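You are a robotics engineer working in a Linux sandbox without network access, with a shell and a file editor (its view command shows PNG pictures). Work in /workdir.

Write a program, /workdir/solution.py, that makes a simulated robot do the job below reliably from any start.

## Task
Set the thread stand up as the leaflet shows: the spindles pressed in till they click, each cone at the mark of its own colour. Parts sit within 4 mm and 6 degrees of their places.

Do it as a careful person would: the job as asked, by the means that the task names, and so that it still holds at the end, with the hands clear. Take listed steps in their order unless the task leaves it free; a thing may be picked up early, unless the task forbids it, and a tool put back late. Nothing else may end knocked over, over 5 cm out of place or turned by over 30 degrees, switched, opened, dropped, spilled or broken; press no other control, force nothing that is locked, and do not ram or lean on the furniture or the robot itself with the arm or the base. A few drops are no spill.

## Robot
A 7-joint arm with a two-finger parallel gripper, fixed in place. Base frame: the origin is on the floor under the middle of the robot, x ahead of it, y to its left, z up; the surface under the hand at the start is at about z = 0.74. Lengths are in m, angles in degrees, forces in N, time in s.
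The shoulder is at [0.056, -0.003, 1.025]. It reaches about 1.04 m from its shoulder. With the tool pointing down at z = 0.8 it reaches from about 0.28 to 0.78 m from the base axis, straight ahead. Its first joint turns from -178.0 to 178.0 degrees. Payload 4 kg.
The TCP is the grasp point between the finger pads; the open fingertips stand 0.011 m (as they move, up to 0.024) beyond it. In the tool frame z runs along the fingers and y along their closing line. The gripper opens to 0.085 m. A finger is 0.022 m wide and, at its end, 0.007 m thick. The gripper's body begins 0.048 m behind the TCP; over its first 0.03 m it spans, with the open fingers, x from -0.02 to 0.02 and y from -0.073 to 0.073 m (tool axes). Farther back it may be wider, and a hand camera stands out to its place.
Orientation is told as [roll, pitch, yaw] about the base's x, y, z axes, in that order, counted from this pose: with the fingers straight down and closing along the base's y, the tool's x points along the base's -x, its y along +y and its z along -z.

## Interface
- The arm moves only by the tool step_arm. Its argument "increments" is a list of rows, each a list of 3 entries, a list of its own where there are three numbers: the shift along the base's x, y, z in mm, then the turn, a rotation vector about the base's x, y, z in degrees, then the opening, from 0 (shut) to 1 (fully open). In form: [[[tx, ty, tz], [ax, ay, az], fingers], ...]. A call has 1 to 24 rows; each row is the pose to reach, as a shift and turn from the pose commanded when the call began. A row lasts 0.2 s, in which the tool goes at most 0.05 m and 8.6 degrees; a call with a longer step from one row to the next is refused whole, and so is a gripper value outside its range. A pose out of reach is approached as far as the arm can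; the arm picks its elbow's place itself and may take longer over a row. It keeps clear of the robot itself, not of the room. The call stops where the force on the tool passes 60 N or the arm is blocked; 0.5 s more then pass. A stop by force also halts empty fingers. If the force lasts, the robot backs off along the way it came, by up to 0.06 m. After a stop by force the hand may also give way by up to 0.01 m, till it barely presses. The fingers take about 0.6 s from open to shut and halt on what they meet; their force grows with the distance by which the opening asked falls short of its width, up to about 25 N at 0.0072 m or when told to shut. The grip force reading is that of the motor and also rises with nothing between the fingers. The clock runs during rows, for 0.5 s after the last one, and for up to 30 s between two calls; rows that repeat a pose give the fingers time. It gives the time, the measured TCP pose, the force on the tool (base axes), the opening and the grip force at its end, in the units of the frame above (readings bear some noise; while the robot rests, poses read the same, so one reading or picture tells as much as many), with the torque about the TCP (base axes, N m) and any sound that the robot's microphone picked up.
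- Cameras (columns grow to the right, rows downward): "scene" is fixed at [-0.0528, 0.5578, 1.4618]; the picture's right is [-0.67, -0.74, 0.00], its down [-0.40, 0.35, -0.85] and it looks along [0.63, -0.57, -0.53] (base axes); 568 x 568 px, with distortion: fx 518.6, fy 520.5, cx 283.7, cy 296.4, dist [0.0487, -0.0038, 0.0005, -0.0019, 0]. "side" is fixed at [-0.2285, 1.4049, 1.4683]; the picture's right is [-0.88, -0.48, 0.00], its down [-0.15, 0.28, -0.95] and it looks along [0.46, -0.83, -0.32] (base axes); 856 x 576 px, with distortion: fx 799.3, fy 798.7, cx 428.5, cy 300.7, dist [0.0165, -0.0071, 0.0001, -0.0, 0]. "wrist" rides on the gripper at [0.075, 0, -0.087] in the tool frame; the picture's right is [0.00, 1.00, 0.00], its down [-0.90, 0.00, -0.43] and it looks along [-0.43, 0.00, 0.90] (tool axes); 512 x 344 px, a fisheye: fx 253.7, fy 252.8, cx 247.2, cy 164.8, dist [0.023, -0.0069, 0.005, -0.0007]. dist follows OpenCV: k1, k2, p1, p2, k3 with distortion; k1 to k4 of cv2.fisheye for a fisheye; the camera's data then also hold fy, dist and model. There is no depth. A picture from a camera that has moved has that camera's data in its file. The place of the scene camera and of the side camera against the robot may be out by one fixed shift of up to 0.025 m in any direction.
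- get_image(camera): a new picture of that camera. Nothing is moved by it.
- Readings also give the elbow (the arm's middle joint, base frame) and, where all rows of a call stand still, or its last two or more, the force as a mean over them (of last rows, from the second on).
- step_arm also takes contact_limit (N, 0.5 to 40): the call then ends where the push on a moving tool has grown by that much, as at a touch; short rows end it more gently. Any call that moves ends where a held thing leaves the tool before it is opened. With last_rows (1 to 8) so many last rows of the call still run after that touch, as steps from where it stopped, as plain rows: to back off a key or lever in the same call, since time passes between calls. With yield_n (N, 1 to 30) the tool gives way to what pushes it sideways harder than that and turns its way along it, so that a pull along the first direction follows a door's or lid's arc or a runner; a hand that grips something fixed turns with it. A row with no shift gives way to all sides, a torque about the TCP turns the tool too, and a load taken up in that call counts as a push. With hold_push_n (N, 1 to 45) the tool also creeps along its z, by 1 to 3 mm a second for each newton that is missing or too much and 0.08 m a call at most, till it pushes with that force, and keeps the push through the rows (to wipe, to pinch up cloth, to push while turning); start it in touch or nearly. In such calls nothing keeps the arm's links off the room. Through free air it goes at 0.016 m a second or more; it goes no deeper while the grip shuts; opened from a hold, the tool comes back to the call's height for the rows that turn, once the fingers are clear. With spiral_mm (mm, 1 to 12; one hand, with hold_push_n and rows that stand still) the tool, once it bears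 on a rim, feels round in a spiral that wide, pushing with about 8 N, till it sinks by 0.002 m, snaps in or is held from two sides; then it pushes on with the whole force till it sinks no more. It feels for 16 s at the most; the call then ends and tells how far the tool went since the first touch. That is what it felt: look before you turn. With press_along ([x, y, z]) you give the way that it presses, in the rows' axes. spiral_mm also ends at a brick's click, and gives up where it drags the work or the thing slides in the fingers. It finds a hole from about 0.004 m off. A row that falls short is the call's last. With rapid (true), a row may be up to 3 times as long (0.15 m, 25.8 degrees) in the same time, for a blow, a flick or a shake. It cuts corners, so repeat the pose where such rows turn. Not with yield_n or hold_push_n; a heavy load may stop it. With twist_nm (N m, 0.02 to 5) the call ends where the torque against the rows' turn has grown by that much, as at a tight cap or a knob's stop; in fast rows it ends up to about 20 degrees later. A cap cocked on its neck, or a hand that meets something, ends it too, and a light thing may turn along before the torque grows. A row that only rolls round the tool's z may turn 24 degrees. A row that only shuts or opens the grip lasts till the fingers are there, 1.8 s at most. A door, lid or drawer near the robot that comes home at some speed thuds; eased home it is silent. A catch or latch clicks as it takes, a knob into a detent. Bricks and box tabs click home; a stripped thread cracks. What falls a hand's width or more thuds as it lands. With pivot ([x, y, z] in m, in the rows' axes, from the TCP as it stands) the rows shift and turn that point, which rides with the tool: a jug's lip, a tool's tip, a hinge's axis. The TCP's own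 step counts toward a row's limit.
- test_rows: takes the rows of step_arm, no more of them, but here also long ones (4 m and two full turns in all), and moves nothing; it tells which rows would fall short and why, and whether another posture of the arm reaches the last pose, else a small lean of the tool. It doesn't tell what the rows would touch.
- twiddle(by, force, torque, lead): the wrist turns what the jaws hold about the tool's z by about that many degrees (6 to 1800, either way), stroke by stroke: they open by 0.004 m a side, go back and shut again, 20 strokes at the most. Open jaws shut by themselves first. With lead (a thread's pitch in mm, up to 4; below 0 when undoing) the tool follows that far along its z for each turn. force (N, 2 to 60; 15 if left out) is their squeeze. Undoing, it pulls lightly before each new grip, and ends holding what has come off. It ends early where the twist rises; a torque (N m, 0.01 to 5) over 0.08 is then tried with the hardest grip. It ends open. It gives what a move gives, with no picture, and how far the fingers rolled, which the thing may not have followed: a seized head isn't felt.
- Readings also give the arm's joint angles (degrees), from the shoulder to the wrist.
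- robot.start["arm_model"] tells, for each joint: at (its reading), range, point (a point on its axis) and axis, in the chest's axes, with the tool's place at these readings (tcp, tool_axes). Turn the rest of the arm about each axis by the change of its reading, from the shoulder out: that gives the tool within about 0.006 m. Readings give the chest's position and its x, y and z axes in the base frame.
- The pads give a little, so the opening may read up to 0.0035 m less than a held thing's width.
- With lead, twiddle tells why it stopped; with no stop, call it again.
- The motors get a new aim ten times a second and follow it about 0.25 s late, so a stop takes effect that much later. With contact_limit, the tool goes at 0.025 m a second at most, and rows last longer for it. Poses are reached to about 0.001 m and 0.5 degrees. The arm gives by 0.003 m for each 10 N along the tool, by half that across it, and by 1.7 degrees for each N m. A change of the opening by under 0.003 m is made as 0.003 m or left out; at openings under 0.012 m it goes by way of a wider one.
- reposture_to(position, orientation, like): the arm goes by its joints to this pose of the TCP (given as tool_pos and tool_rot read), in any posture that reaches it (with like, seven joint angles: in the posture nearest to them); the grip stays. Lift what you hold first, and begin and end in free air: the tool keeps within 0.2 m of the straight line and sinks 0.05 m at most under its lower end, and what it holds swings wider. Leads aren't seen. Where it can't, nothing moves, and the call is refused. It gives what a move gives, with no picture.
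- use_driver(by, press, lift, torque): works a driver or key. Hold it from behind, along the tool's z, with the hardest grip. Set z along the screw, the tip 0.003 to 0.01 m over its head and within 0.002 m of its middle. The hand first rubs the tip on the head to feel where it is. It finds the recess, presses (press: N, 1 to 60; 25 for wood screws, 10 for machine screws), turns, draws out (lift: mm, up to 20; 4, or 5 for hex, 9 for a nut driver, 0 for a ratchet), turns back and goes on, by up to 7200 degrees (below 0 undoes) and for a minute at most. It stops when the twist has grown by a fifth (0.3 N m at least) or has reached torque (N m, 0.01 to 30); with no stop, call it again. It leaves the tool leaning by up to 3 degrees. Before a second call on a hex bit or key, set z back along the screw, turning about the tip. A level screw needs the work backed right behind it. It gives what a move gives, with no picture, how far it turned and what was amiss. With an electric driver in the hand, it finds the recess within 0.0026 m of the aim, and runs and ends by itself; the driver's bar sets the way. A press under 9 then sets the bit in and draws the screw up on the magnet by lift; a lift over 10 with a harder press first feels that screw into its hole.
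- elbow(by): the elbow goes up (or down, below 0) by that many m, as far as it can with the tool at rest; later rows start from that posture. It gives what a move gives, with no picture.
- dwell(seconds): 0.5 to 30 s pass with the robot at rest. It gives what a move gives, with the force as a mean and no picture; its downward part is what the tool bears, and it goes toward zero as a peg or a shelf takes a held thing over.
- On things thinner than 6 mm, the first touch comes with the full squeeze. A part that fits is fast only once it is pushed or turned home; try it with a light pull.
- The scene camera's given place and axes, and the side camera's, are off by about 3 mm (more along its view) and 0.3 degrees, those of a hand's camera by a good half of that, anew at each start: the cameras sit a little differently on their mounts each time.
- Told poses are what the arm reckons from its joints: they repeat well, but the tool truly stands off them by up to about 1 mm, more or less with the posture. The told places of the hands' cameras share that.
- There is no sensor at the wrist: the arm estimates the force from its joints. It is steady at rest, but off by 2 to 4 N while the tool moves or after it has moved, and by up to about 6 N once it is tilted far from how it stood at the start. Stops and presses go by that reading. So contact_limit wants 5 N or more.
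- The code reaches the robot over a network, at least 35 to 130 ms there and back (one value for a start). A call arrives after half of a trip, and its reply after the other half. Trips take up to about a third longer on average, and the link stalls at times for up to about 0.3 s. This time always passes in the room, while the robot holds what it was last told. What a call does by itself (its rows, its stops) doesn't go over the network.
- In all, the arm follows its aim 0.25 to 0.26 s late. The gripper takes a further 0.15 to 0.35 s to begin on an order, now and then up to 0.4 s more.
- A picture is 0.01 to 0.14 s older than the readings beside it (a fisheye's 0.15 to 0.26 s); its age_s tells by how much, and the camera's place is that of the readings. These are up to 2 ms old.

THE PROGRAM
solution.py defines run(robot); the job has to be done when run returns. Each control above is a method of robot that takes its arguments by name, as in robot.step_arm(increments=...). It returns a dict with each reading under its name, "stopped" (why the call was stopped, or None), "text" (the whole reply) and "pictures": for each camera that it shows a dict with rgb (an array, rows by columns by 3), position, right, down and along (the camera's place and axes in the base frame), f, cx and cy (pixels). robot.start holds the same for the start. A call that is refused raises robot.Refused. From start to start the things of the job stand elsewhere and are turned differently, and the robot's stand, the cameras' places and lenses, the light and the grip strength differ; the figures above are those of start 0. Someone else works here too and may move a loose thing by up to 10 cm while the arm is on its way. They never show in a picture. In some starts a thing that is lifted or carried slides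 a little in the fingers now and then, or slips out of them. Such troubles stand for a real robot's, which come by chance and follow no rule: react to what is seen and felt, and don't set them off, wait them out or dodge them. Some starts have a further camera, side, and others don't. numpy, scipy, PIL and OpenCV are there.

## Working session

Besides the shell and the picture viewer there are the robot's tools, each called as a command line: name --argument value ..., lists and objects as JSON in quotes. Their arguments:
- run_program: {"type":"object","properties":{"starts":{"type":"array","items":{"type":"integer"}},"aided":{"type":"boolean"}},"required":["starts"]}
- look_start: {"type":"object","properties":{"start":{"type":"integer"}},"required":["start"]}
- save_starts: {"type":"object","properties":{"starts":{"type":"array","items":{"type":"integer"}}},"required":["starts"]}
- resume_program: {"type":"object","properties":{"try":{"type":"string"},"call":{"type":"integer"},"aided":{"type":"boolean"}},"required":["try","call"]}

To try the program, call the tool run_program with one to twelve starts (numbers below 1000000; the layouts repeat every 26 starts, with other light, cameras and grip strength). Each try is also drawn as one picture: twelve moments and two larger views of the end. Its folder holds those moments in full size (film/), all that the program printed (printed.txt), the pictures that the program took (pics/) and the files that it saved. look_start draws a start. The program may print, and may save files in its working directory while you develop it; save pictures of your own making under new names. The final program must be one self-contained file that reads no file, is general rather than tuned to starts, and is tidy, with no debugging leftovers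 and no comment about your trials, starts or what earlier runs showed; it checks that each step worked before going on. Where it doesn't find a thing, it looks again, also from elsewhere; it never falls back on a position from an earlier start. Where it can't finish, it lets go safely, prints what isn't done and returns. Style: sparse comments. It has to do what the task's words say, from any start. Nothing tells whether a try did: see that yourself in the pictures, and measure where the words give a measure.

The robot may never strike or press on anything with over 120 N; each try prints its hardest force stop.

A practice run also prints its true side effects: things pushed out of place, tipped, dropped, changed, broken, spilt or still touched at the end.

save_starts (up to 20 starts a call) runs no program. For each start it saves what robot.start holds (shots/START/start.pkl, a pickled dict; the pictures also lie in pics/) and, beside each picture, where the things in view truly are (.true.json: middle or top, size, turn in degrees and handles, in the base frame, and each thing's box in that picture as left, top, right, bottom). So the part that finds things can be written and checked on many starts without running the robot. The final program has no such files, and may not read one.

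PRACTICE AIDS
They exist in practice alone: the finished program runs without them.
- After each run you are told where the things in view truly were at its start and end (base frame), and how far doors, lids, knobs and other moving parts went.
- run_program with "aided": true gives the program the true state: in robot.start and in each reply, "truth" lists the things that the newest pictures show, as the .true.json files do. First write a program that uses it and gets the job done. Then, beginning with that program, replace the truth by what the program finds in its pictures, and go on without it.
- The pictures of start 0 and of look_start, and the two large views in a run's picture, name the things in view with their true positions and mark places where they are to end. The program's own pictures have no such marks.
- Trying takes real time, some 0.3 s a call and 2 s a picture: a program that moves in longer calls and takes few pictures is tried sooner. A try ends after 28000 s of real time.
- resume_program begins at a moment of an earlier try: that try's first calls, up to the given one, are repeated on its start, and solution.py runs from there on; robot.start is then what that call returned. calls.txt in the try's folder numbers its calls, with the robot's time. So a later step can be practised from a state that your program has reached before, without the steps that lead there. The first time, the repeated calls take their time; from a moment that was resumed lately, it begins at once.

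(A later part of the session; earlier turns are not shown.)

```bash
cd /workdir && cat src/10_geometry.py src/20_view.py src/30_shapes.py | tail -n +352; cat src/40_fitting.py src/50_finding.py
```

```text
                 Solid("black", (0, 0.0072), half=(0.0044, 0.105), at=(-0.0437, 0)),
                 *[Solid(colour, (0, 0.0062), radius, at=(EYE_X, y), hollow=hollow)
                   for colour, y in zip(colours, SLOTS) for radius, hollow in ((0.0108, False), (0.0048, True))])


def outline(shape, pose, view, screens=()):
    """Visible edge points of a shape: places, pixels, outward picture normals, lengths in pixels and paints."""
    eye = pose.inverse() @ view.eye.p
    points, run, one, other, sharp = np.split(shape.edges, [3, 6, 9, 12], axis=1)
    facing = ((eye - points) * one).sum(1) > 0, ((eye - points) * other).sum(1) > 0
    rim = facing[0] != facing[1]
    i = np.flatnonzero(rim | (facing[0] & (sharp[:, 0] > 0)))
    i = i[view.sees(pose @ points[i])] if len(i) else i
    i = i[~shape.hides(points[i], eye)]
    for screen, place in screens:
        i = i[~screen.hides((place.inverse() @ pose) @ points[i], place.inverse() @ view.eye.p)]
    places = pose @ points[i]
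    uv = view.project(places)
    along = view.project(pose @ (points[i] + run[i] / 10)) - uv
    across = unit(along)[:, ::-1] * (1, -1)
    outward = view.project(pose @ (points[i] + 1e-4 * (one[i] + other[i]))) - uv
    across *= np.where((across * outward).sum(1) < 0, -1, 1)[:, None]
    flat = np.isin(shape.paints[i], ("dark", "vivid"))
    return places, uv, across, 10 * np.linalg.norm(along, axis=1), np.where(rim[i] | flat, shape.paints[i], "crease")


def find_edges(view, uv, across, paints, reach, keep=4):
    """The strongest colour steps along each normal that suit the paint: offsets in pixels and strengths."""
    steps = np.arange(-reach - 3, reach + 3.1, 0.5)
    lines = uv[:, None] + steps[:, None] * across[:, None]
    along = across[:, None, ::-1] * (1, -1)
    before, middle, after = (sample(view.rgb, lines + a * along) for a in (-1.2, 0, 1.2))
    colour = (before + middle + after) / 3
    grey = colour.mean(-1) + 0.2 * view.level
    for paint in set(paints) & set(COLOURS):
        i = paints == paint
        own = unit(np.tensordot(sample(view.paint(paint), lines[i]), colour[i], 2))
        colour[i] = 1.5 * colour[i] - 1.1 * (colour[i] @ own)[..., None] * own
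    step = np.linalg.norm(colour[:, 7:-3] - colour[:, 3:-7], axis=-1)
    peak = (step[:, 1:-1] >= step[:, :-2]) & (step[:, 1:-1] > step[:, 2:])
    at = steps[6:-6] + 0.25 * (step[:, 2:] - step[:, :-2]) / np.maximum(2 * step[:, 1:-1] - step[:, 2:] - step[:, :-2], 1e-6)
    contrast = (step[:, 1:-1] / grey[:, 6:-6]) ** 2
    skew = (np.linalg.norm(after - before, axis=-1)[:, 6:-6] / grey[:, 6:-6]) ** 2
    strength = peak * contrast / (contrast + 3 * skew + 0.08 ** 2) * (sample(view.free, lines)[:, 6:-6] > 0.99)
    deep, inner, outer = np.s_[:, :-12], np.s_[:, 2:-10], np.s_[:, 10:-2]
    for paint in set(paints) - {"any", "crease"}:
        i = paints == paint
        if paint in ("dark", "black"):
            strength[i] *= ramp(grey[i][outer] / grey[i][inner], 1.0, 1.15)
        if paint != "dark":
            sure = sample(view.paint(paint), lines[i])
            lead = np.maximum(sure[deep], sure[inner]) - {"black": 0.3, "metal": 0}.get(paint, 0.9) * sure[outer]
            strength[i] *= 0.05 + 0.95 * np.clip(1.5 * lead, 0, 1)
    order = np.argsort(-strength * np.exp(-0.5 * (steps[6:-6] / reach) ** 2), axis=1)[:, :keep]
    return np.take_along_axis(at, order, 1), np.take_along_axis(strength, order, 1)


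def best_shift(slope, at, strength, weight, prior, blur):
    """The change of the unknowns, in standard deviations, that lays most of the outline on edges."""
    def match(u, width):
        miss = at - (u @ slope.T)[..., None]
        return miss, strength * np.exp(-0.5 * (miss / width) ** 2)

    def merit(u, width):
        return np.log1p(match(u, width)[1].max(-1) / 0.1) @ weight - 0.5 * ((u + prior) ** 2).sum(1)

    u = np.zeros((1, len(prior)))
    if blur > 2:
        tries = np.vstack([u, np.random.default_rng(0).normal(size=(300, len(prior)))])
        u = np.vstack([u, tries[np.argsort(-merit(tries, blur))[:12]]])
    for width in np.geomspace(blur, 1, 9):
        miss, like = match(u, width)
        share = like / (like.sum(-1, keepdims=True) + 0.1) * weight[:, None] / width ** 2
        stiffness = (share.sum(-1)[:, None] * slope.T) @ slope + np.eye(len(prior))
        u = u + np.linalg.solve(stiffness, ((share * miss).sum(-1) @ slope - u - prior)[..., None])[..., 0]
    u = u[np.argmax(merit(u, 1))]
    return u, match(u, 1.3)[1].max(-1)


class Fit:
    """The pose of a shape that best suits the edges in some views, and the share of its outline that they bear out."""

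    def __init__(self, shape, guess, views, shift, tilt, axes=np.eye(3), pivot=None, screens=(), lens=None, rounds=3):
        self.pose, self.support, self.lengths, self.by_view = guess, 0.0, np.zeros(len(views)), np.zeros(len(views))
        pivot = guess @ shape.middle if pivot is None else pivot
        spread = np.r_[np.broadcast_to(shift, 3), np.radians(np.broadcast_to(tilt, 3))]
        if lens:
            spread, mount = np.r_[spread, [0.003] * 3, [0.005] * 3], lens.mount.copy()
        u = np.zeros(len(spread))
        for number in range(rounds):
            rows = [self.measure(shape, view, screens, spread, axes, pivot + axes @ (u * spread)[:3], number) for view in views]
            if not any(rows):
                return
            slope, at, strength, length, across = (np.concatenate(column) for column in zip(*filter(None, rows)))
            blur = np.clip(np.median(np.linalg.norm(slope, axis=1)) / 3, 2.01, 5) if number == 0 else 2
            change, agree = best_shift(slope, at, strength, length / 10, u, blur)
            u += change
            R = turn(axes @ (u * spread)[3:6])
            self.pose = Pose(pivot + axes @ (u * spread)[:3] + R @ (guess.p - pivot), R @ guess.R)
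            if lens:
                lens.mount = mount + (u * spread)[6:]
                for view in views:
                    view.place()
        owner = np.repeat(range(len(views)), [len(row[0]) if row else 0 for row in rows])
        self.lengths = np.bincount(owner, length, len(views))
        for i, total in enumerate(self.lengths + 10):
            mine = length * (owner == i)
            share = agree @ mine / total
            self.by_view[i] = max(0, share - norm((agree - share) * mine @ across) / total)
        self.support = float(self.by_view @ self.lengths / self.lengths.sum())

    @property
    def proof(self):
        """Support that a single picture cannot give by chance."""
        return (self.support + sorted([0, 0, *self.by_view])[-2]) / 2

    def measure(self, shape, view, screens, spread, axes, pivot, number):
        places, uv, across, length, paints = outline(shape, self.pose, view, screens)
        if len(places) < 3:
            return None
        pull = np.stack([((view.project(places + 1e-4 * e) - uv) * across).sum(1) for e in np.eye(3)], 1) / 1e-4
        slope = np.hstack([pull @ axes, np.cross(places - pivot, pull) @ axes,
                           -pull @ view.eye.R, -np.cross(places - view.eye.p, pull) @ view.eye.R])[:, :len(spread)] * spread
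        reach = np.clip(2.5 * np.linalg.norm(slope, axis=1).max(), 4, 40 if number == 0 else 8 if number == 1 else 4)
        at, strength = find_edges(view, uv, across, paints, round(reach))
        noise = np.hypot(0.5, 0.00025 * np.linalg.norm(pull, axis=1))[:, None]
        return slope / noise, at / noise, strength, np.minimum(length, 8) * np.where(paints == "crease", 0.3, 1), across


class Part:
    """A part of the kit, with its pose where that is known and the place where it was last."""

    def __init__(self, kind, shape, colour=None):
        self.kind, self.shape, self.colour = kind, shape, colour
        self.pose = self.hint = None
        self.tries, self.shunned = 0, []

    @property
    def name(self):
        return f"{self.colour} {self.kind}" if self.colour else self.kind

    @property
    def middle(self):
        return self.pose @ self.shape.middle

    @property
    def round(self):
        return self.kind not in ("mast", "guide")


def resting(shape, middle, tilt, toward, level=TABLE + 0.003):
    """A shape with its top tipped toward a heading, lying on the level under the given place."""
    R = rot_z(toward) @ rot_y(tilt)
    p = middle - R @ shape.middle
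    return Pose([p[0], p[1], level - (shape.skin @ R.T)[:, 2].min()], R)


def refit(part, guess, views, shift, tilt, screens=()):
    """Fits a part near a guess; what is nearly upright is taken to stand."""
    own = 0.01 if part.round else 4
    fit = Fit(part.shape, guess, views, shift, (tilt, tilt, own), guess.R, screens=screens)
    if fit.support and fit.pose.tilt < 4 and part.kind != "pad":
        R = align(fit.pose.axis, UP) @ fit.pose.R
        upright = Pose(fit.pose @ part.shape.middle - R @ part.shape.middle, R)
        again = Fit(part.shape, upright, views, 0.0015, (0.5, 0.5, own), upright.R, screens=screens, rounds=2)
        return again if again.support > fit.support - 0.03 else fit
    return fit


def distinct(places, apart):
    kept = []
    for p in places:
        if all(norm((p - q)[:2]) > apart for q in kept):
            kept.append(p)
    return kept


def rows_of_three(views, z, least, most):
    """Guesses at a thing with three coloured spots in a row: the middle spot's place and the row's heading."""
    guesses = []
    for view in views:
        spots = [(colour, p) for colour in COLOURS for p in view.blobs(colour, z, least, most)]
        for (one, a), (other, b) in itertools.permutations(spots, 2):
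            if one != other and abs(norm(a - b) - 0.1) < 0.012:
                third = any(norm(2 * b - a - p) < 0.02 for _, p in spots)
                guesses.append((not third, Pose(b, rot_z(heading(b - a) - 90))))
                guesses.append((True, Pose(a, rot_z(heading(b - a) - 90))))
    kept = []
    for _, pose in sorted(guesses, key=lambda guess: guess[0]):
        if all(norm(pose.p - other.p) > 0.015 or abs(wrap(pose.yaw - other.yaw)) > 15 for other in kept):
            kept.append(pose)
    return kept[:16]


def find_base(views, screens=()):
    best = None
    for row in rows_of_three(views, TABLE + PLATE, 2.5e-4, 1.2e-3):
        guess = Pose(row @ [-MARK_X, 0, -PLATE], row.R)
        fit = Fit(BASE, guess, views, (0.005, 0.005, 0.002), (0.2, 0.2, 2), screens=screens)
        if fit.support > 0.4 and (best is None or fit.support > best.support):
            best = fit
    return best and best.pose.levelled().at_height(TABLE)


def find_leaflet(base, views):
    """The leaflet leans behind the stand; the hand has to keep clear of it."""
    fits = [Fit(LEAFLET, base @ Pose([x, y, 0.005], rot_y(30)), views, (0.015, 0.015, 0.002), (0.3, 2, 3))
            for x in (0.15, 0.18) for y in np.linspace(-0.08, 0.08, 5)]
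    return max(fits, key=lambda fit: fit.support).pose


def mark_colours(base, views):
    spots = [base @ [[MARK_X, y + step, PLATE] for step in (-0.012, 0, 0.012)] for y in SLOTS]
    seen = [{colour: sum(sample(v.paint(colour), v.project(points)[None]).sum() for v in views) for colour in COLOURS}
            for points in spots]
    return max(itertools.permutations(COLOURS), key=lambda order: sum(s[c] for s, c in zip(seen, order)))


def ridges(views, points, axis, radius):
    """How much it looks as if a metal rod ran through each point along the axis."""
    total = seen = 0
    for view in views:
        side = radius * unit(np.cross(axis, points - view.eye.p))
        left, right = view.project(points - side), view.project(points + side)
        x, y = np.moveaxis(unit(right - left), -1, 0)
        edge = np.minimum(*[(sample(view.grain(), uv) * np.dstack([x * x - y * y, 2 * x * y])).sum(-1) for uv in (left, right)])
        metal = sample(view.paint("metal"), (left + right) / 2)
        total, seen = total + metal * np.maximum(edge, -0.1), seen + sample(view.free, left) * sample(view.free, right)
    return (total / (seen + 1)).astype(np.float32)


def peaks(score, count):
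    top = np.argwhere((score == cv2.dilate(score, np.ones((9, 9), np.uint8))) & (score > 0.03))
    return [tuple(i) for i in top[np.argsort(-score[tuple(top.T)])[:count]]]


GRID = 0.0025


def table_grid(z):
    x, y = np.meshgrid(np.arange(0.3, 0.86, GRID), np.arange(-0.72, 0.56, GRID), indexing="ij")
    return np.dstack([x, y, np.full(x.shape, z)])


def standing_rods(shape, radius, views, count):
    heights = np.linspace(TABLE + 0.045, TABLE + shape.height - 0.005, 7)
    score = np.mean([ridges(views, table_grid(z), UP, radius) for z in heights], axis=0)
    grid = table_grid(TABLE + 0.006)
    return [Pose(grid[i]) for i in peaks(score, count)]


def lying_rods(shape, radius, views, count):
    grid, scores = table_grid(TABLE + 0.008), []
    reach = int(0.45 * shape.height / GRID)
    headings = np.arange(0, 180, 3)
    for toward in headings:
        way = rot_z(toward) @ EX
        if toward % 15 == 0:
            ridge = ridges(views, grid, rot_z(toward + 6) @ EX, radius)
        line = np.zeros((2 * reach + 1,) * 2, np.float32)
        cv2.line(line, *[tuple(int(round(reach * (1 + k * c))) for c in way[1::-1]) for k in (-1, 1)], 1)
        scores.append(cv2.filter2D(ridge, -1, line / line.sum()))
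    best = np.argmax(scores, axis=0)
    return [resting(shape, grid[i], 90, headings[best[i]]) for i in peaks(np.max(scores, axis=0), count)]


def guesses(part, views, thorough):
    """Poses worth trying for a part, with the doubt in their place and tilt: first as it usually stands, then fallen."""
    shape, around = part.shape, range(0, 360, 30)

    def spots(paint, z, least, most, apart):
        return distinct([p for view in views for p in view.blobs(paint, z, least, most)], apart)

    if part.kind == "guide":
        return [(Pose(row @ [-EYE_X, 0, -0.006], row.R), 0.008, 10 if thorough else 2)
                for z in ((0.03, 0.06, 0.12) if thorough else (0.01,)) for row in rows_of_three(views, TABLE + z, 8e-5, 7e-4)]
    if part.kind == "mast" and not thorough:
        return [(pose @ Pose([0, 0, 0], rot_z(yaw)), 0.003, 1) for pose in standing_rods(shape, 0.0065, views, 12) for yaw in (-30, 0, 30)]
    if part.kind == "mast":
        return [(pose, (0.006, 0.004, 0.02), 4) for pose in lying_rods(shape, 0.0065, views, 12)]
    if part.kind == "spindle" and not thorough:
        return [(pose, 0.003, 1) for pose in standing_rods(shape, 0.0044, views, 70)]
    if part.kind == "spindle":
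        return [(resting(shape, tip + rot_z(a) @ [0.04, 0, 0], 90, a), 0.005, 6)
                for tip in spots("brass", TABLE + 0.008, 3e-5, 2.5e-4, 0.012) for a in range(0, 360, 20)]
    if part.kind == "pad":
        seeds = spots("red", TABLE + 0.015, 3e-4, 4e-3, 0.015)
        if not thorough:
            return [(Pose(p), 0.006, 4) for p in seeds]
        return [(resting(shape, p, tilt, a), 0.008, 15) for p in seeds for tilt in (25, 60) for a in around[::2]]
    if part.kind == "holder":
        seeds = spots("black", TABLE + 0.022, 3e-4, 3e-3, 0.015)
        stances = [(95, a, 10) for a in around] if thorough else [(0, 0, 8), (180, 0, 8)]
        return [(resting(shape, p, tilt, a), 0.006, doubt) for p in seeds for tilt, a, doubt in stances]
    seeds = spots(part.colour, TABLE + (0.035 if thorough else 0.06), 9e-4, 9e-3, 0.025)
    stances = [(96, a, 10) for a in around] + [(45, a, 15) for a in around[::2]] if thorough else [(0, 0, 4)]
    return [(resting(shape, p, tilt, a), 0.011, doubt) for p in seeds for tilt, a, doubt in stances]
```

```bash
cd /workdir && cat src/60_arm.py src/70_planning.py src/75_choices.py
```

```text
SHOULDER = np.array([0.06, 0.0, 1.025])
UPPER_ARM, FOREARM, WRIST = 0.4208, 0.3143, 0.3095
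JOINT_LIMITS = np.array([170, 120, 165, 138, 160, 110, 166])
FULL_GAP = 0.085


class Setback(Exception):
    """A step did not work out, but may be tried again."""


def azimuth(p):
    return heading(p - SHOULDER)


def forearm_at(joints):
    upper = rot_z(joints[0]) @ rot_y(joints[1])
    return Pose(SHOULDER + UPPER_ARM * upper[:, 2], upper @ rot_z(-joints[2]) @ rot_y(joints[3]))


def tool_at(joints):
    hand = rot_z(-joints[4]) @ rot_y(joints[5]) @ rot_z(180 - joints[6])
    return forearm_at(joints) @ Pose(FOREARM * UP + WRIST * hand[:, 2], hand)


def joints_for(tool, swivel, flip):
    """Joint angles for a tool pose with the elbow swung aside by swivel degrees, or None."""
    wrist = tool.p - WRIST * tool.axis - SHOULDER
    span = norm(wrist)
    if not 0.26 < span < UPPER_ARM + FOREARM - 0.016:
        return None
    ahead = wrist / span
    aside = rot_z(heading(ahead)) @ EY
    out = np.cos(np.radians(swivel)) * np.cross(ahead, aside) + np.sin(np.radians(swivel)) * aside
    cosine = (UPPER_ARM ** 2 + span ** 2 - FOREARM ** 2) / (2 * UPPER_ARM * span)
    upper = cosine * ahead + np.sqrt(1 - cosine ** 2) * out
    joints, frame = [], np.eye(3)
    for link, way, sign in ((upper, 1, 1), (wrist - UPPER_ARM * upper, -1, 1), (tool.axis, -1, flip)):
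        local = frame.T @ link
        around, bend = heading(sign * local), sign * angle(local, UP)
        joints += [way * around, bend]
        frame = frame @ rot_z(around) @ rot_y(bend)
    joints = np.array(joints + [-heading(frame.T @ -tool.R[:, 0])])
    return joints if (np.abs(joints) < JOINT_LIMITS).all() else None


def posture(tools, near=None):
    """The easiest posture for the first pose from which the others can be reached in a line: its strain and joints."""
    best = (np.inf, None)
    for flip, swivel in itertools.product((1, -1), (0, -15, 15, -30, 30, -50, 50)):
        strain = abs(swivel) / 30 + (flip < 0) / 2
        if strain > best[0]:
            continue
        chain = [joints_for(tool, swivel, flip) for tool in tools]
        if any(joints is None or np.abs(joints - chain[0]).max() > 70 for joints in chain[:1] + chain):
            continue
        strain += sum(max(0, 20 - abs(joints[5])) / 10 for joints in chain)
        if near is not None:
            strain += np.abs(chain[0] - near).max() / 100
        best = min(best, (strain, chain[0]), key=lambda option: option[0])
    return best


class Arm:
    """The robot's controls, in terms of tool poses."""

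    def __init__(self, robot):
        self.robot, self.lens, self.clicked = robot, Lens(), False
        self.note(robot.start)
        self.aim, self.opening = self.tool, self.gap

    def note(self, reply, goal=None):
        R = Rotation.from_euler("xyz", reply["tool_rot"], degrees=True).as_matrix()
        self.tool = Pose(reply["tool_pos"], R @ TOOL_DOWN)
        self.gap, self.joints = reply["finger_gap"], np.array(reply["joint angles"])
        self.stopped = reply.get("stopped") or ""
        self.clicked |= any(word in str(reply.get("heard")) for word in ("snap", "click"))
        miss = np.inf if goal is None or self.stopped else norm(goal.p - self.tool.p) + 0.1 * norm(rotvec(goal.R @ self.tool.R.T))
        self.aim = goal if miss < 0.0018 else self.tool
        return miss < 0.006

    def move(self, goal, opening=None, step=0.04, rest=1, **options):
        """Goes in a straight line; tells whether the tool got there."""
        self.opening = self.opening if opening is None else opening
        shift, spin = 1000 * (goal.p - self.aim.p), np.degrees(rotvec(goal.R @ self.aim.R.T))
        count = int(np.clip(np.ceil(max(norm(shift) / 1000 / step, norm(spin) / 8)), 1, 24 - rest))
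        shares = [min(1, (i + 1) / count) for i in range(count + rest)]
        rows = [[(s * shift).tolist(), (s * spin).tolist(), float(min(1, self.opening / FULL_GAP))] for s in shares]
        return self.note(self.robot.step_arm(increments=rows, **options), goal)

    def fingers(self, opening):
        self.move(self.aim, opening)

    def feel_down(self, force, radius):
        """Presses down and searches in a spiral for a way in."""
        self.move(self.aim, rest=2, hold_push_n=force, spiral_mm=radius, press_along=[0, 0, -1])
        self.aim = self.tool

    def swing(self, goal, joints):
        """Goes by the joints; tells whether the tool got there."""
        angles = Rotation.from_matrix(goal.R @ TOOL_DOWN).as_euler("xyz", degrees=True)
        try:
            reply = self.robot.reposture_to(position=goal.p.tolist(), orientation=angles.tolist(), like=joints.tolist())
        except self.robot.Refused:
            self.stopped = ""
            return False
        return self.note(reply, goal)

    def look(self):
        return View(self.robot.get_image(camera="wrist")["pictures"]["wrist"], self.lens, self.tool, self.gap)


@functools.lru_cache
def hand_balls(gap):
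    """Balls that cover the hand, as rows of centre and radius in the tool frame."""
    balls = []
    for corners in finger_boxes(gap):
        points = np.vstack([(corners + np.roll(corners, k, 0)) / 2 for k in (0, 2)])
        balls += [(*p, 0) for p in points]
    balls += [(0, y, -0.07, 0.021) for y in (-0.03, 0, 0.03)]
    balls += [(0, 0, z, 0.046) for z in np.arange(-0.105, -0.34, -0.03)]
    balls += [(0.08, 0, -0.1, 0.027), (0.05, 0, -0.12, 0.015), (-0.05, 0, -0.11, 0.026)]
    return np.array(balls + [(0.058, y, -0.165, 0.024) for y in (-0.03, 0, 0.03)])


def skin_balls(shape, pose=Pose([0, 0, 0]), radius=0.0):
    return np.column_stack([pose @ shape.skin, np.full(len(shape.skin), radius)])


FOREARM_BALLS = np.array([(0, 0, z, 0.05) for z in np.linspace(0.1, FOREARM, 6)])


def clearance(balls, tools, things):
    """The least room between the things and the balls, carried through these tool poses."""
    points, radii = np.vstack([tool @ balls[:, :3] for tool in tools]), np.tile(balls[:, 3], len(tools))
    room = 0.05
    for shape, pose in things:
        near = np.linalg.norm(points - pose @ shape.middle, axis=1) - radii < shape.size + room
        if near.any():
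            room = min(room, (shape.distance(pose.inverse() @ points[near]) - radii[near]).min())
    return room


def lowest(balls, tools):
    return min(((tool @ balls[:, :3])[:, 2] - balls[:, 3]).min() for tool in tools)


def stance_cost(tool, lift, gap, things):
    """How awkward it is for the hand to come straight down to this pose; infinite where it cannot."""
    strain, joints = posture([tool, tool.shifted(lift * UP)])
    balls = hand_balls(gap)
    if strain == np.inf or lowest(balls[balls[:, 2] < -0.03], [tool]) < TABLE + 0.02:
        return np.inf
    room = min(clearance(balls, [tool.shifted(z * UP) for z in np.linspace(0, lift, 5)], things),
               clearance(FOREARM_BALLS, [forearm_at(joints)], things) - 0.015)
    return np.inf if room < 0.003 else strain + 300 * max(0, 0.018 - room)


def bearing_cost(tool):
    """The hand works best with its camera on the robot's side."""
    return abs(wrap(heading(tool.R @ EY) - 90 - azimuth(tool.p) - 25)) / 60


def cheapest(options, extra):
    """Of (cost, option) pairs, the one whose cost with extra(option) is least, as such a pair."""
    best = (np.inf, None)
    for cost, option in sorted(options, key=lambda pair: pair[0]):
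        if cost >= best[0]:
            break
        best = min(best, (cost + extra(option), option), key=lambda pair: pair[0])
    return best


# heights: where on its axis a part is gripped; bite: how far the fingertips pass that point; lean: of the hand to that axis
Grip = collections.namedtuple("Grip", "heights bite width opening lean")
GRIPS = {"spindle": Grip((0.08, 0.068), 0.022, 0.009, 0.03, 15),
         "pad": Grip((0.003,), 0.007, 0.0465, 0.066, 20),
         "holder": Grip((0.028,), 0.012, 0.028, 0.048, 15),
         "cone": Grip((0.07, 0.082), 0.014, 0.045, 0.066, 15),
         "mast": Grip((0.23, 0.165), 0.022, 0.012, 0.036, 20),
         "guide": Grip((0.015,), 0.008, 0.024, 0.044, 15)}
Grasp = collections.namedtuple("Grasp", "pose held height lean")


def grasps(part):
    """The ways to take a part between the fingers, each with its cost."""
    grip, shape = GRIPS[part.kind], part.shape
    poses = [part.pose]
    if part.kind in ("mast", "pad"):
        poses.append(part.pose @ Pose([0, 0, shape.height], rot_y(180)))
    rolls = {"guide": (0,), "mast": (0, 90, 180, 270)}.get(part.kind, range(0, 360, 10))
    floor = (part.pose @ shape.skin)[:, 2].min()
    # a pad on its peg has room for the fingertips below it
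    floors = (floor, floor - 0.009) if part.kind == "pad" and floor > TABLE + 0.0105 else (floor,)
    for pose, roll, floor in itertools.product(poses, rolls, floors):
        if part.round and pose.tilt > 20:
            pose = Pose(pose.p, rot_z(heading(pose.axis)) @ rot_y(pose.tilt))
        pose = pose @ Pose([0, 0, 0], rot_z(roll))
        for (rank, height), lean in itertools.product(enumerate(grip.heights), range(-175, 180, 5)):
            R = pose.R @ tool_rotation(0, lean)
            if -R[2, 2] < 0.6 or (part.kind == "guide" and not 0 <= lean <= 45):
                continue
            point = pose @ [0, 0, height]
            dip = 0.011 * abs(R[2, 0]) + (grip.width / 2 + 0.007) * abs(R[2, 1])
            bite = min(grip.bite, (point[2] - floor - 0.001 - dip) / -R[2, 2])
            if bite + 0.011 * abs(R[2, 0]) < 0.0015 or (part.kind == "pad" and bite < 0.0005):
                continue
            tool = Pose(point - (fingertip(grip.width) - bite) * R[:, 2], R)
            cost = abs(abs(lean) - grip.lean) / 15 + 2 * (lean < 0) + 3 * abs(R[2, 1]) + 150 * (grip.bite - bite)
            sideways = pose.tilt > 45
            cost += (rank != (sideways and part.kind != "cone")) + bearing_cost(tool) * (0.3 if sideways else 1)
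            yield cost, Grasp(pose, tool.inverse() @ pose, height, lean)


def route(start, joints, goal, goal_joints, balls, things):
    """Poses with their joints by which the arm can swing to the goal, clear of all things and fairly low."""
    room = min(0.02, clearance(balls, [start, goal], things) - 0.002)
    floor = min(TABLE + 0.05, lowest(balls, [start, goal]) - 0.003)

    def aside(tool, height, radius):
        out = (tool.p - SHOULDER) * (1, 1, 0)
        return tool.at_height(max(tool.p[2], height)).shifted(-unit(out) * max(0, norm(out) - radius))

    def clear(a, qa, b, qb):
        errors = a.p - tool_at(qa).p, b.p - tool_at(qb).p
        shares = np.linspace(0, 1, int(max(norm(b.p - a.p) / 0.012, np.abs(qb - qa).max() / 4)) + 3)
        tools = [tool_at(qa + s * (qb - qa)).shifted((1 - s) * errors[0] + s * errors[1]) for s in shares]
        return (lowest(balls, tools) > floor and clearance(balls, tools, things) > room
                and clearance(FOREARM_BALLS, [forearm_at(qa + s * (qb - qa)) for s in shares], things) > 0.015)

    low = min(start.p[2], goal.p[2])
    for rise, radius in sorted(itertools.product((0, 0.04, 0.08, 0.13, 0.19, 0.26, 0.34), (1, 0.52, 0.42)),
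                               key=lambda way: way[0] + (0.06 if way[1] < 1 else 0) + (0.03 if way[1] < 0.5 else 0)):
        path = [(start, joints)]
        for end, inward in ((start, 1), (start, radius), (goal, radius), (goal, 1)):
            stop = aside(end, low + rise, inward)
            if min(norm(stop.p - path[-1][0].p), norm(stop.p - goal.p)) > 0.01:
                _, q = posture([stop], joints if end is start else goal_joints)
                path += [(stop, q)] if q is not None else []
        path.append((goal, goal_joints))
        if all(clear(*a, *b) for a, b in zip(path, path[1:])):
            return path[1:]
    return None


def headroom(shape, pose, tool, least=0.0):
    """How far the hand has to rise for its fingertips to be above a part."""
    return max(0.05, least, (pose @ shape.skin)[:, 2].max() - (tool @ [0, 0, fingertip(0)])[2] + 0.018)


def tool_for(held, pose, spin):
    return pose @ Pose([0, 0, 0], rot_z(spin)) @ held.inverse()


def placement(part, held, pose, rise, things):
    """The easiest way to bring a held part down to a pose: its cost, the turn about the part's axis and the drop left."""
    spins = {"guide": (0,), "mast": (0, 90, 180, 270)}.get(part.kind, range(0, 360, 10))
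    drops = (0.002, 0.005, 0.008, 0.012, 0.018, 0.026) if part.kind == "pad" else (0,)
    gap, options = GRIPS[part.kind].opening, []
    for spin, drop in itertools.product(spins, drops):
        tool = tool_for(held, pose.shifted(drop * UP), spin)
        if tool.axis[2] < -0.4 and lowest(hand_balls(gap), [tool]) > TABLE:
            lean = max(0, angle(tool.axis, -UP) - 35)
            options.append((bearing_cost(tool) + lean / 15 + 300 * drop + 3 * abs(tool.R[2, 1]), (spin, drop)))

    def extra(option):
        tool = tool_for(held, pose.shifted(option[1] * UP), option[0])
        return stance_cost(tool, headroom(part.shape, pose, tool, rise), gap, things)

    return cheapest(options, extra)


def parking(part, held, base, things):
    """The best way to set a part down on the bare table for a new grip: its cost and the tool's pose."""
    stances = [(0, 0, 0)] if part.kind in ("pad", "holder", "cone", "guide") else []
    if part.kind not in ("pad", "guide"):
        tilt = 96 if part.kind in ("holder", "cone") else 90
        stances += [(cost, tilt, way * toward) for cost, toward in ((2, 90), (3, 120), (3, 60)) for way in (1, -1)]
    spots, options = [base @ [x, y, 0] for x in (-0.14, -0.21) for y in (0, -0.07, 0.07)], []
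    for (cost, tilt, toward), spot in itertools.product(stances, spots):
        pose = resting(part.shape, spot, tilt, azimuth(spot) + toward, TABLE)
        if clearance(skin_balls(part.shape), [pose], things) > 0.03:
            options.append((cost + 4 * norm(spot - spots[0]), pose))
    cost, pose = cheapest(options, lambda pose: placement(part, held, pose, 0, things)[0])
    if pose:
        spin, drop = placement(part, held, pose, 0, things)[1]
        return cost, tool_for(held, pose.shifted(drop * UP), spin)
    balls = np.vstack([hand_balls(GRIPS[part.kind].opening), skin_balls(part.shape, held)])
    tools = [Pose(spot, tool_rotation(azimuth(spot) + 20, 10)) for spot in spots]
    tools = [tool.shifted((TABLE - lowest(balls, [tool])) * UP) for tool in tools]
    return 20, max(tools, key=lambda tool: clearance(balls, [tool], things))


def choose_grasp(part, rise, things, onward):
    """The best grasp, given what the rest will cost with the part held so; None if there is none."""
    gap, known = GRIPS[part.kind].opening, {}

    def extra(grasp):
        tool = grasp.pose @ grasp.held.inverse()
        key = grasp.height, grasp.lean, round(grasp.held.p[2] / 0.003)
        if known.get(key) == np.inf:
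            return np.inf
        lift = headroom(part.shape, grasp.pose, tool, rise)
        cost = stance_cost(tool, lift, gap, things)
        way_down = [tool.shifted(z * UP) for z in np.linspace(0, lift, 5)]
        if cost == np.inf or clearance(hand_balls(gap), way_down, [(part.shape, grasp.pose)]) < 0.003:
            return np.inf
        if key not in known:
            known[key] = onward(grasp.held)
        return cost + known[key] + 2 * sum(norm(rotvec(tool.R @ other.R.T)) < 0.3 for other in part.shunned)

    return cheapest(grasps(part), extra)[1]
```

```bash
cd /workdir && cat src/80_bench.py src/85_hand.py
```

```text
Seat = collections.namedtuple("Seat", "kind slot")
# heights of a part's foot over the table where it enters its seat and where it is home, and how far it may stand proud
Levels = collections.namedtuple("Levels", "entry home proud")
LEVELS = {"spindle": Levels(PLATE, 0.006, 0.004), "pad": Levels(0.1, PLATE, 0.015), "holder": Levels(0.1, 0.026, 0.004),
          "cone": Levels(0.1, 0.026, 0.004), "mast": Levels(SOCKET_TOP, PLATE, 0.004), "guide": Levels(0.27, 0.252, 0.005)}
SEATS = [Seat(kind, slot) for kind in LEVELS for slot in ((None,) if kind in ("mast", "guide") else range(3))]


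def stroke(seat):
    return LEVELS[seat.kind].entry - LEVELS[seat.kind].home


class Bench:
    """What is known about the things on the table."""

    def __init__(self):
        self.base = self.leaflet = self.colours = None
        self.parts, self.racks, self.voids, self.mounted = [], [], [], {}

    def unpack(self, base, views):
        self.base, self.colours = base, mark_colours(base, views)
        self.parts = ([Part("cone", cone_shape(colour), colour) for colour in COLOURS]
                      + [Part(kind, shape) for kind, shape in (("holder", HOLDER), ("pad", PAD)) for _ in SLOTS]
                      + [Part("guide", guide_shape(self.colours)), Part("mast", MAST)]
                      + [Part("spindle", SPINDLE) for _ in SLOTS])

    def things(self, but=None):
        """What the hand has to keep clear of; the fingertips may come nearer to the stand's plate than to the rest."""
        known = [(part.shape, part.pose) for part in self.parts if part is not but]
        known += [(BASE, self.base and self.base.shifted(-0.0025 * UP)), (LEAFLET, self.leaflet)]
        return [(shape, pose) for shape, pose in known + self.racks if pose]

    def screens(self, point, but=None, reach=0.13):
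        """The parts that may hide something at this point."""
        return [(part.shape, part.pose) for part in self.parts
                if part.pose and part is not but and norm((part.middle - point)[:2]) < reach]

    def suited(self, seat):
        """The loose parts that belong in a seat."""
        return [part for part in self.parts if part.kind == seat.kind and part not in self.mounted.values()
                and (not part.colour or part.colour == self.colours[seat.slot])]

    def describe(self, seat):
        place = f" at the {self.colours[seat.slot]} mark" if self.colours and seat.slot is not None else ""
        return seat.kind + place

    def entry(self, seat):
        """The pose of a part that is about to enter its seat."""
        spot = (SOCKET_X, 0) if seat.slot is None else (0, SLOTS[seat.slot])
        return self.base @ Pose([*spot, LEVELS[seat.kind].entry])

    def home(self, seat):
        return self.entry(seat).shifted(-stroke(seat) * UP)

    def in_line(self, part, seat):
        """Whether a part stands upright in or over its seat; the guide's weight leans the mast a little."""
        if not part.pose or part.pose.tilt > (16 if part.kind == "pad" else 10):
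            return False
        aside = norm((part.pose.p - self.home(seat).p)[:2])
        return aside < 0.011 and abs(wrap(part.pose.yaw - self.base.yaw)) < 10 if part.kind == "guide" else aside < 0.004

    def seated(self, part, seat):
        return self.in_line(part, seat) and part.pose.p[2] - self.home(seat).p[2] < LEVELS[seat.kind].proud

    def move_base(self, pose):
        change, self.base = pose @ self.base.inverse(), pose
        for part in self.mounted.values():
            part.pose = change @ part.pose

    def track_base(self, views, screens=()):
        """Measures the stand again; False if the views show that it is not where it was."""
        screens = self.screens(self.base.p, reach=0.2) + list(screens)
        for doubt, enough in ((1, 0.25), (4, 0.35)):
            fit = Fit(BASE, self.base, views, (0.002 * doubt, 0.002 * doubt, 0.0003), (0.05, 0.05, 0.5 * doubt), screens=screens)
            if fit.lengths.max() < 250:
                return True
            if fit.support > enough:
                self.move_base(fit.pose.levelled())
                return True
        return False

    def track(self, part, guess, views, shift, tilt):
        """Measures a part near a guess, and forgets its place if it is not there."""
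        fit = refit(part, guess, views, shift, tilt, self.screens(guess.p, but=part))
        part.pose = fit.pose if (fit.proof if len(views) > 1 else fit.support) > 0.2 else None
        part.hint = guess @ part.shape.middle
        return fit

    def taken(self, shape, pose):
        """Whether a thing of this shape and pose would lie within a known one or under the leaflet."""
        points = pose @ shape.skin
        behind, along, _ = self.leaflet.inverse() @ (pose @ shape.middle)
        if behind > -0.003 and abs(along) < 0.22:
            return True
        inside = np.zeros(len(points), bool)
        for other, place in self.things():
            if norm(place @ other.middle - pose @ shape.middle) < other.size + shape.size and other not in RACKS.values():
                inside |= other.distance(place.inverse() @ points) < (-0.001 if other is BASE else 0.004)
        return inside.mean() > 0.4

    def detect(self, views, lost, fallen=True):
        """Looks through the views for these parts, first as they usually stand, then fallen."""
        for thorough, name in itertools.product({False, fallen}, dict.fromkeys(part.name for part in lost)):
            alike = [part for part in lost if part.name == name and not part.pose]
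            if not alike:
                continue
            tries = [(self.lifted(alike[0].shape, pose), *doubt) for pose, *doubt in guesses(alike[0], views, thorough)]
            tries += [(self.home(seat), 0.003, 2) for seat in SEATS if seat.kind == alike[0].kind and not thorough]
            fits = [self.try_guess(alike[0], views, *guess) for guess in tries]
            for fit in sorted(filter(None, fits), key=lambda fit: -fit.proof):
                if alike and self.credible(alike[0], fit, 0.25 if thorough and not alike[0].colour else 0.2):
                    alike.pop().pose = fit.pose

    def credible(self, part, fit, least):
        """Whether a fit shows a real part; where a nearer look has found nothing, it takes more to believe it."""
        middle = fit.pose @ part.shape.middle
        doubts = sum(name == part.name and norm(place - middle) < 0.02 for name, place in self.voids)
        floor = (fit.pose @ part.shape.skin)[:, 2].min() - TABLE
        highest = 0.28 if part.kind == "guide" else 0.11
        return fit.proof > least + 0.1 * doubts and -0.006 < floor < highest and not self.taken(part.shape, fit.pose)

    def forget(self, part):
        """Marks a part as having to be looked for, first where it was thought to be."""
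        part.hint, part.pose = part.middle, None

    def lifted(self, shape, pose):
        """Raises a guess that was made for the table where the stand's plate lies under it."""
        x, y, _ = self.base.inverse() @ (pose @ shape.middle)
        return pose.shifted((PLATE - 0.003) * UP) if BASE.distance(np.array([x, y, PLATE / 2])) < 0 else pose

    def try_guess(self, part, views, guess, shift, tilt):
        middle = guess @ part.shape.middle
        if self.taken(part.shape, guess):
            return None
        near = sorted((view for view in views if view.sees(middle)[0]), key=lambda view: view.pixel_size(middle))[:4]
        return refit(part, guess, near, shift, tilt, self.screens(middle)) if len(near) > 1 else None

    def note_racks(self):
        """Spindles and mast that stand at the outset do so in racks."""
        for kind, rack in RACKS.items():
            poses = [part.pose for part in self.parts if part.kind == kind and part.pose and part.pose.tilt < 5]
            for pose in poses:
                row = max((other.p - pose.p for other in poses), key=norm)
                self.racks.append((rack, Pose(pose.p, rot_z(heading(row) + 90 if row.any() else pose.yaw))))


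def aimed_at(point, yaw, lean, distance):
    R = tool_rotation(yaw, lean)
    return Pose(point - distance * R[:, 2], R)


class Hand:
    """The arm with what it carries, moving clear of the things on the bench."""

    def __init__(self, robot, bench):
        self.arm, self.bench = Arm(robot), bench
        self.part = self.grasp = self.held = self.grip_gap = None

    def balls(self):
        balls = hand_balls(round(self.arm.gap, 3))
        return np.vstack([balls, skin_balls(self.part.shape, self.held, 0.003)]) if self.part else balls

    def room(self, tool):
        return clearance(self.balls(), [tool], self.bench.things())

    def load(self):
        return [(self.part.shape, self.arm.tool @ self.held)] if self.part else []

    def persist(self, move):
        """Makes a move; if it is stopped for a lost grip that turns out to hold, goes on."""
        for _ in range(4):
            if move():
                return True
            if not self.part or "left the tool" not in self.arm.stopped:
                break
            self.arm.move(self.arm.aim)
            self.look()
        return False

    def move(self, goal, **options):
        return self.persist(lambda: self.arm.move(goal, **options))

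    def lower(self, height, force=6):
        """Goes straight down until something is felt; tells how far short it ended."""
        for _ in range(2):
            self.move(self.arm.aim.at_height(height), contact_limit=force)
            if self.arm.tool.p[2] - height < 0.0045:
                break
        return self.arm.tool.p[2] - height

    def go(self, goal, joints=None):
        """Takes a clear way to a pose in free air; tells whether it got there."""
        arm = self.arm
        joints = posture([goal], arm.joints)[1] if joints is None else joints
        if joints is None or self.room(goal) < 0.003:
            return False
        path = route(arm.aim, arm.joints, goal, joints, self.balls(), self.bench.things())
        return path is not None and all(self.leg(*stop) for stop in path)

    def go_above(self, tool, height):
        """Goes to a height over a pose, in a posture from which the hand can come straight down."""
        above = tool.shifted(height * UP)
        return self.go(above, posture([above, tool], self.arm.joints)[1])

    def leg(self, goal, joints):
        """One stretch of a way, straight in the joints; a long one is taken in halves."""
        arm = self.arm
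        span = np.abs(joints - arm.joints).max()
        if span < 20 and norm(goal.p - arm.aim.p) < 0.09:
            return self.move(goal, step=0.025)
        if span < 70 and self.persist(lambda: arm.swing(goal, joints)):
            return True
        if span < 70 and arm.stopped:
            return False
        if span < 12:
            return self.move(goal, step=0.025)
        halfway = (arm.joints + joints) / 2
        return self.leg(tool_at(halfway), halfway) and self.leg(goal, joints)

    def look(self):
        """Takes a picture, and checks in it how a carried part sits in the fingers."""
        view = self.arm.look()
        if self.part and not self.see_load(view):
            part, self.part = self.part, None
            part.hint = (self.arm.tool @ self.held) @ part.shape.middle
            self.arm.fingers(GRIPS[part.kind].opening)
            raise Setback(f"the {part.name} slipped from the fingers")
        return view

    def see_load(self, view):
        """Measures how the carried part has slid or swung; False if it is no longer between the fingers."""
        if self.arm.gap < 0.004:
            return False
        shape = PINCHED_PAD if self.part.kind == "pad" else self.part.shape
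        point, closing, last = self.grasp.height * UP, view.tool.R @ EY, view.tool @ self.held
        between = view.tool @ [(x, 0, fingertip(view.gap) - z) for x in (-0.009, 0, 0.009) for z in np.arange(0, 0.036, 0.003)]

        def fit_from(held, doubt):
            pose = view.tool @ held
            axes = np.column_stack([np.cross(closing, pose.axis), closing, pose.axis])
            fit = Fit(shape, pose, [view], (0.0008 * doubt, 0.0004, 0.004 * doubt), (0.4, 2.5 * doubt, 0.01), axes, pose @ point)
            fit.support *= shape.distance(fit.pose.inverse() @ between).min() < 0.002
            return fit

        fit = fit_from(self.grasp.held, 1)
        if fit.support < 0.3:
            pivot = self.grasp.held @ point
            swung = [Pose(pivot, rot_y(a)) @ self.grasp.held.shifted(-pivot) for a in range(-60, 61, 15)]
            other = max((fit_from(held, 3) for held in swung + [self.held]),
                        key=lambda fit: fit.support - 0.003 * angle(fit.pose.axis, last.axis))
            if other.support > max(0.2, fit.support + 0.1):
                fit, self.grasp = other, self.grasp._replace(held=view.tool.inverse() @ other.pose)
        if fit.support > 0.15:
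            self.held = view.tool.inverse() @ fit.pose
        return fit.support > 0.15 or (self.part.kind != "pad" and abs(self.arm.gap - self.grip_gap) < 0.003)

    def peek(self, tool):
        """A picture from beside a tool pose, to give depth to the one taken from the pose itself."""
        side, back = tool.R @ EY, -rot_z(azimuth(tool.p)) @ EX
        for (z, x), way in itertools.product(((0.025, 0), (0, 0), (0.025, 0.04)), (1, -1)):
            goal = tool.shifted(way * 0.04 * side + z * UP + x * back)
            if self.room(goal) > 0.012 and self.go(goal):
                return [self.look()]
        return []

    def take(self, part, grasp):
        """Shuts the fingers on a part that stands between them; felt only gets a light squeeze."""
        grip, point = GRIPS[part.kind], grasp.height * UP
        for opening in (grip.width + 0.008, grip.width) if part.kind == "pad" else (0,):
            self.arm.fingers(opening)
        if not 0.7 * grip.width < self.arm.gap < 1.3 * grip.width:
            self.arm.fingers(grip.opening)
            raise Setback(f"the fingers missed the {part.name}")
        seen = self.arm.tool.inverse() @ (grasp.pose @ point)
        self.held = grasp.held.shifted((seen - grasp.held @ point) * (1, 0, 1))
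        self.part, self.grasp, self.grip_gap, part.pose = part, grasp._replace(held=self.held), self.arm.gap, None

    def release(self, rise=0.0):
        """Lets go and draws straight up."""
        part, self.part = self.part, None
        part.pose = self.arm.tool @ self.held
        self.arm.fingers(GRIPS[part.kind].opening)
        self.arm.move(self.arm.aim.shifted(headroom(part.shape, part.pose, self.arm.tool, rise) * UP), step=0.02)

    def withdraw(self):
        """Draws straight up into free air."""
        if self.arm.tool.p[2] < TABLE + 0.32:
            goals = [self.arm.aim.shifted(rise * UP) for rise in (0.04, 0.07, 0.11)]
            self.arm.move(next((goal for goal in goals if self.room(goal) > 0.015), goals[-1]), step=0.02)

    def press(self, point, forces):
        """Presses straight down on a point with the shut fingertips, with one force after the other till it clicks."""
        arm = self.arm
        tools = [aimed_at(point, azimuth(point) + turned, 0, fingertip(0) + 0.03) for turned in (25, 70, 115, -25)]
        tool = min(tools, key=lambda tool: posture([tool, tool.shifted(-0.04 * UP)], arm.joints)[0])
        if not self.go(tool):
            raise Setback("there is no way to press from above")
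        arm.fingers(0)
        self.lower(tool.p[2] - 0.032)
        for force in forces:
            if not arm.clicked:
                arm.move(arm.aim, rest=8, hold_push_n=force)
        arm.move(tool.shifted(0.01 * UP))
        arm.fingers(0.04)
```

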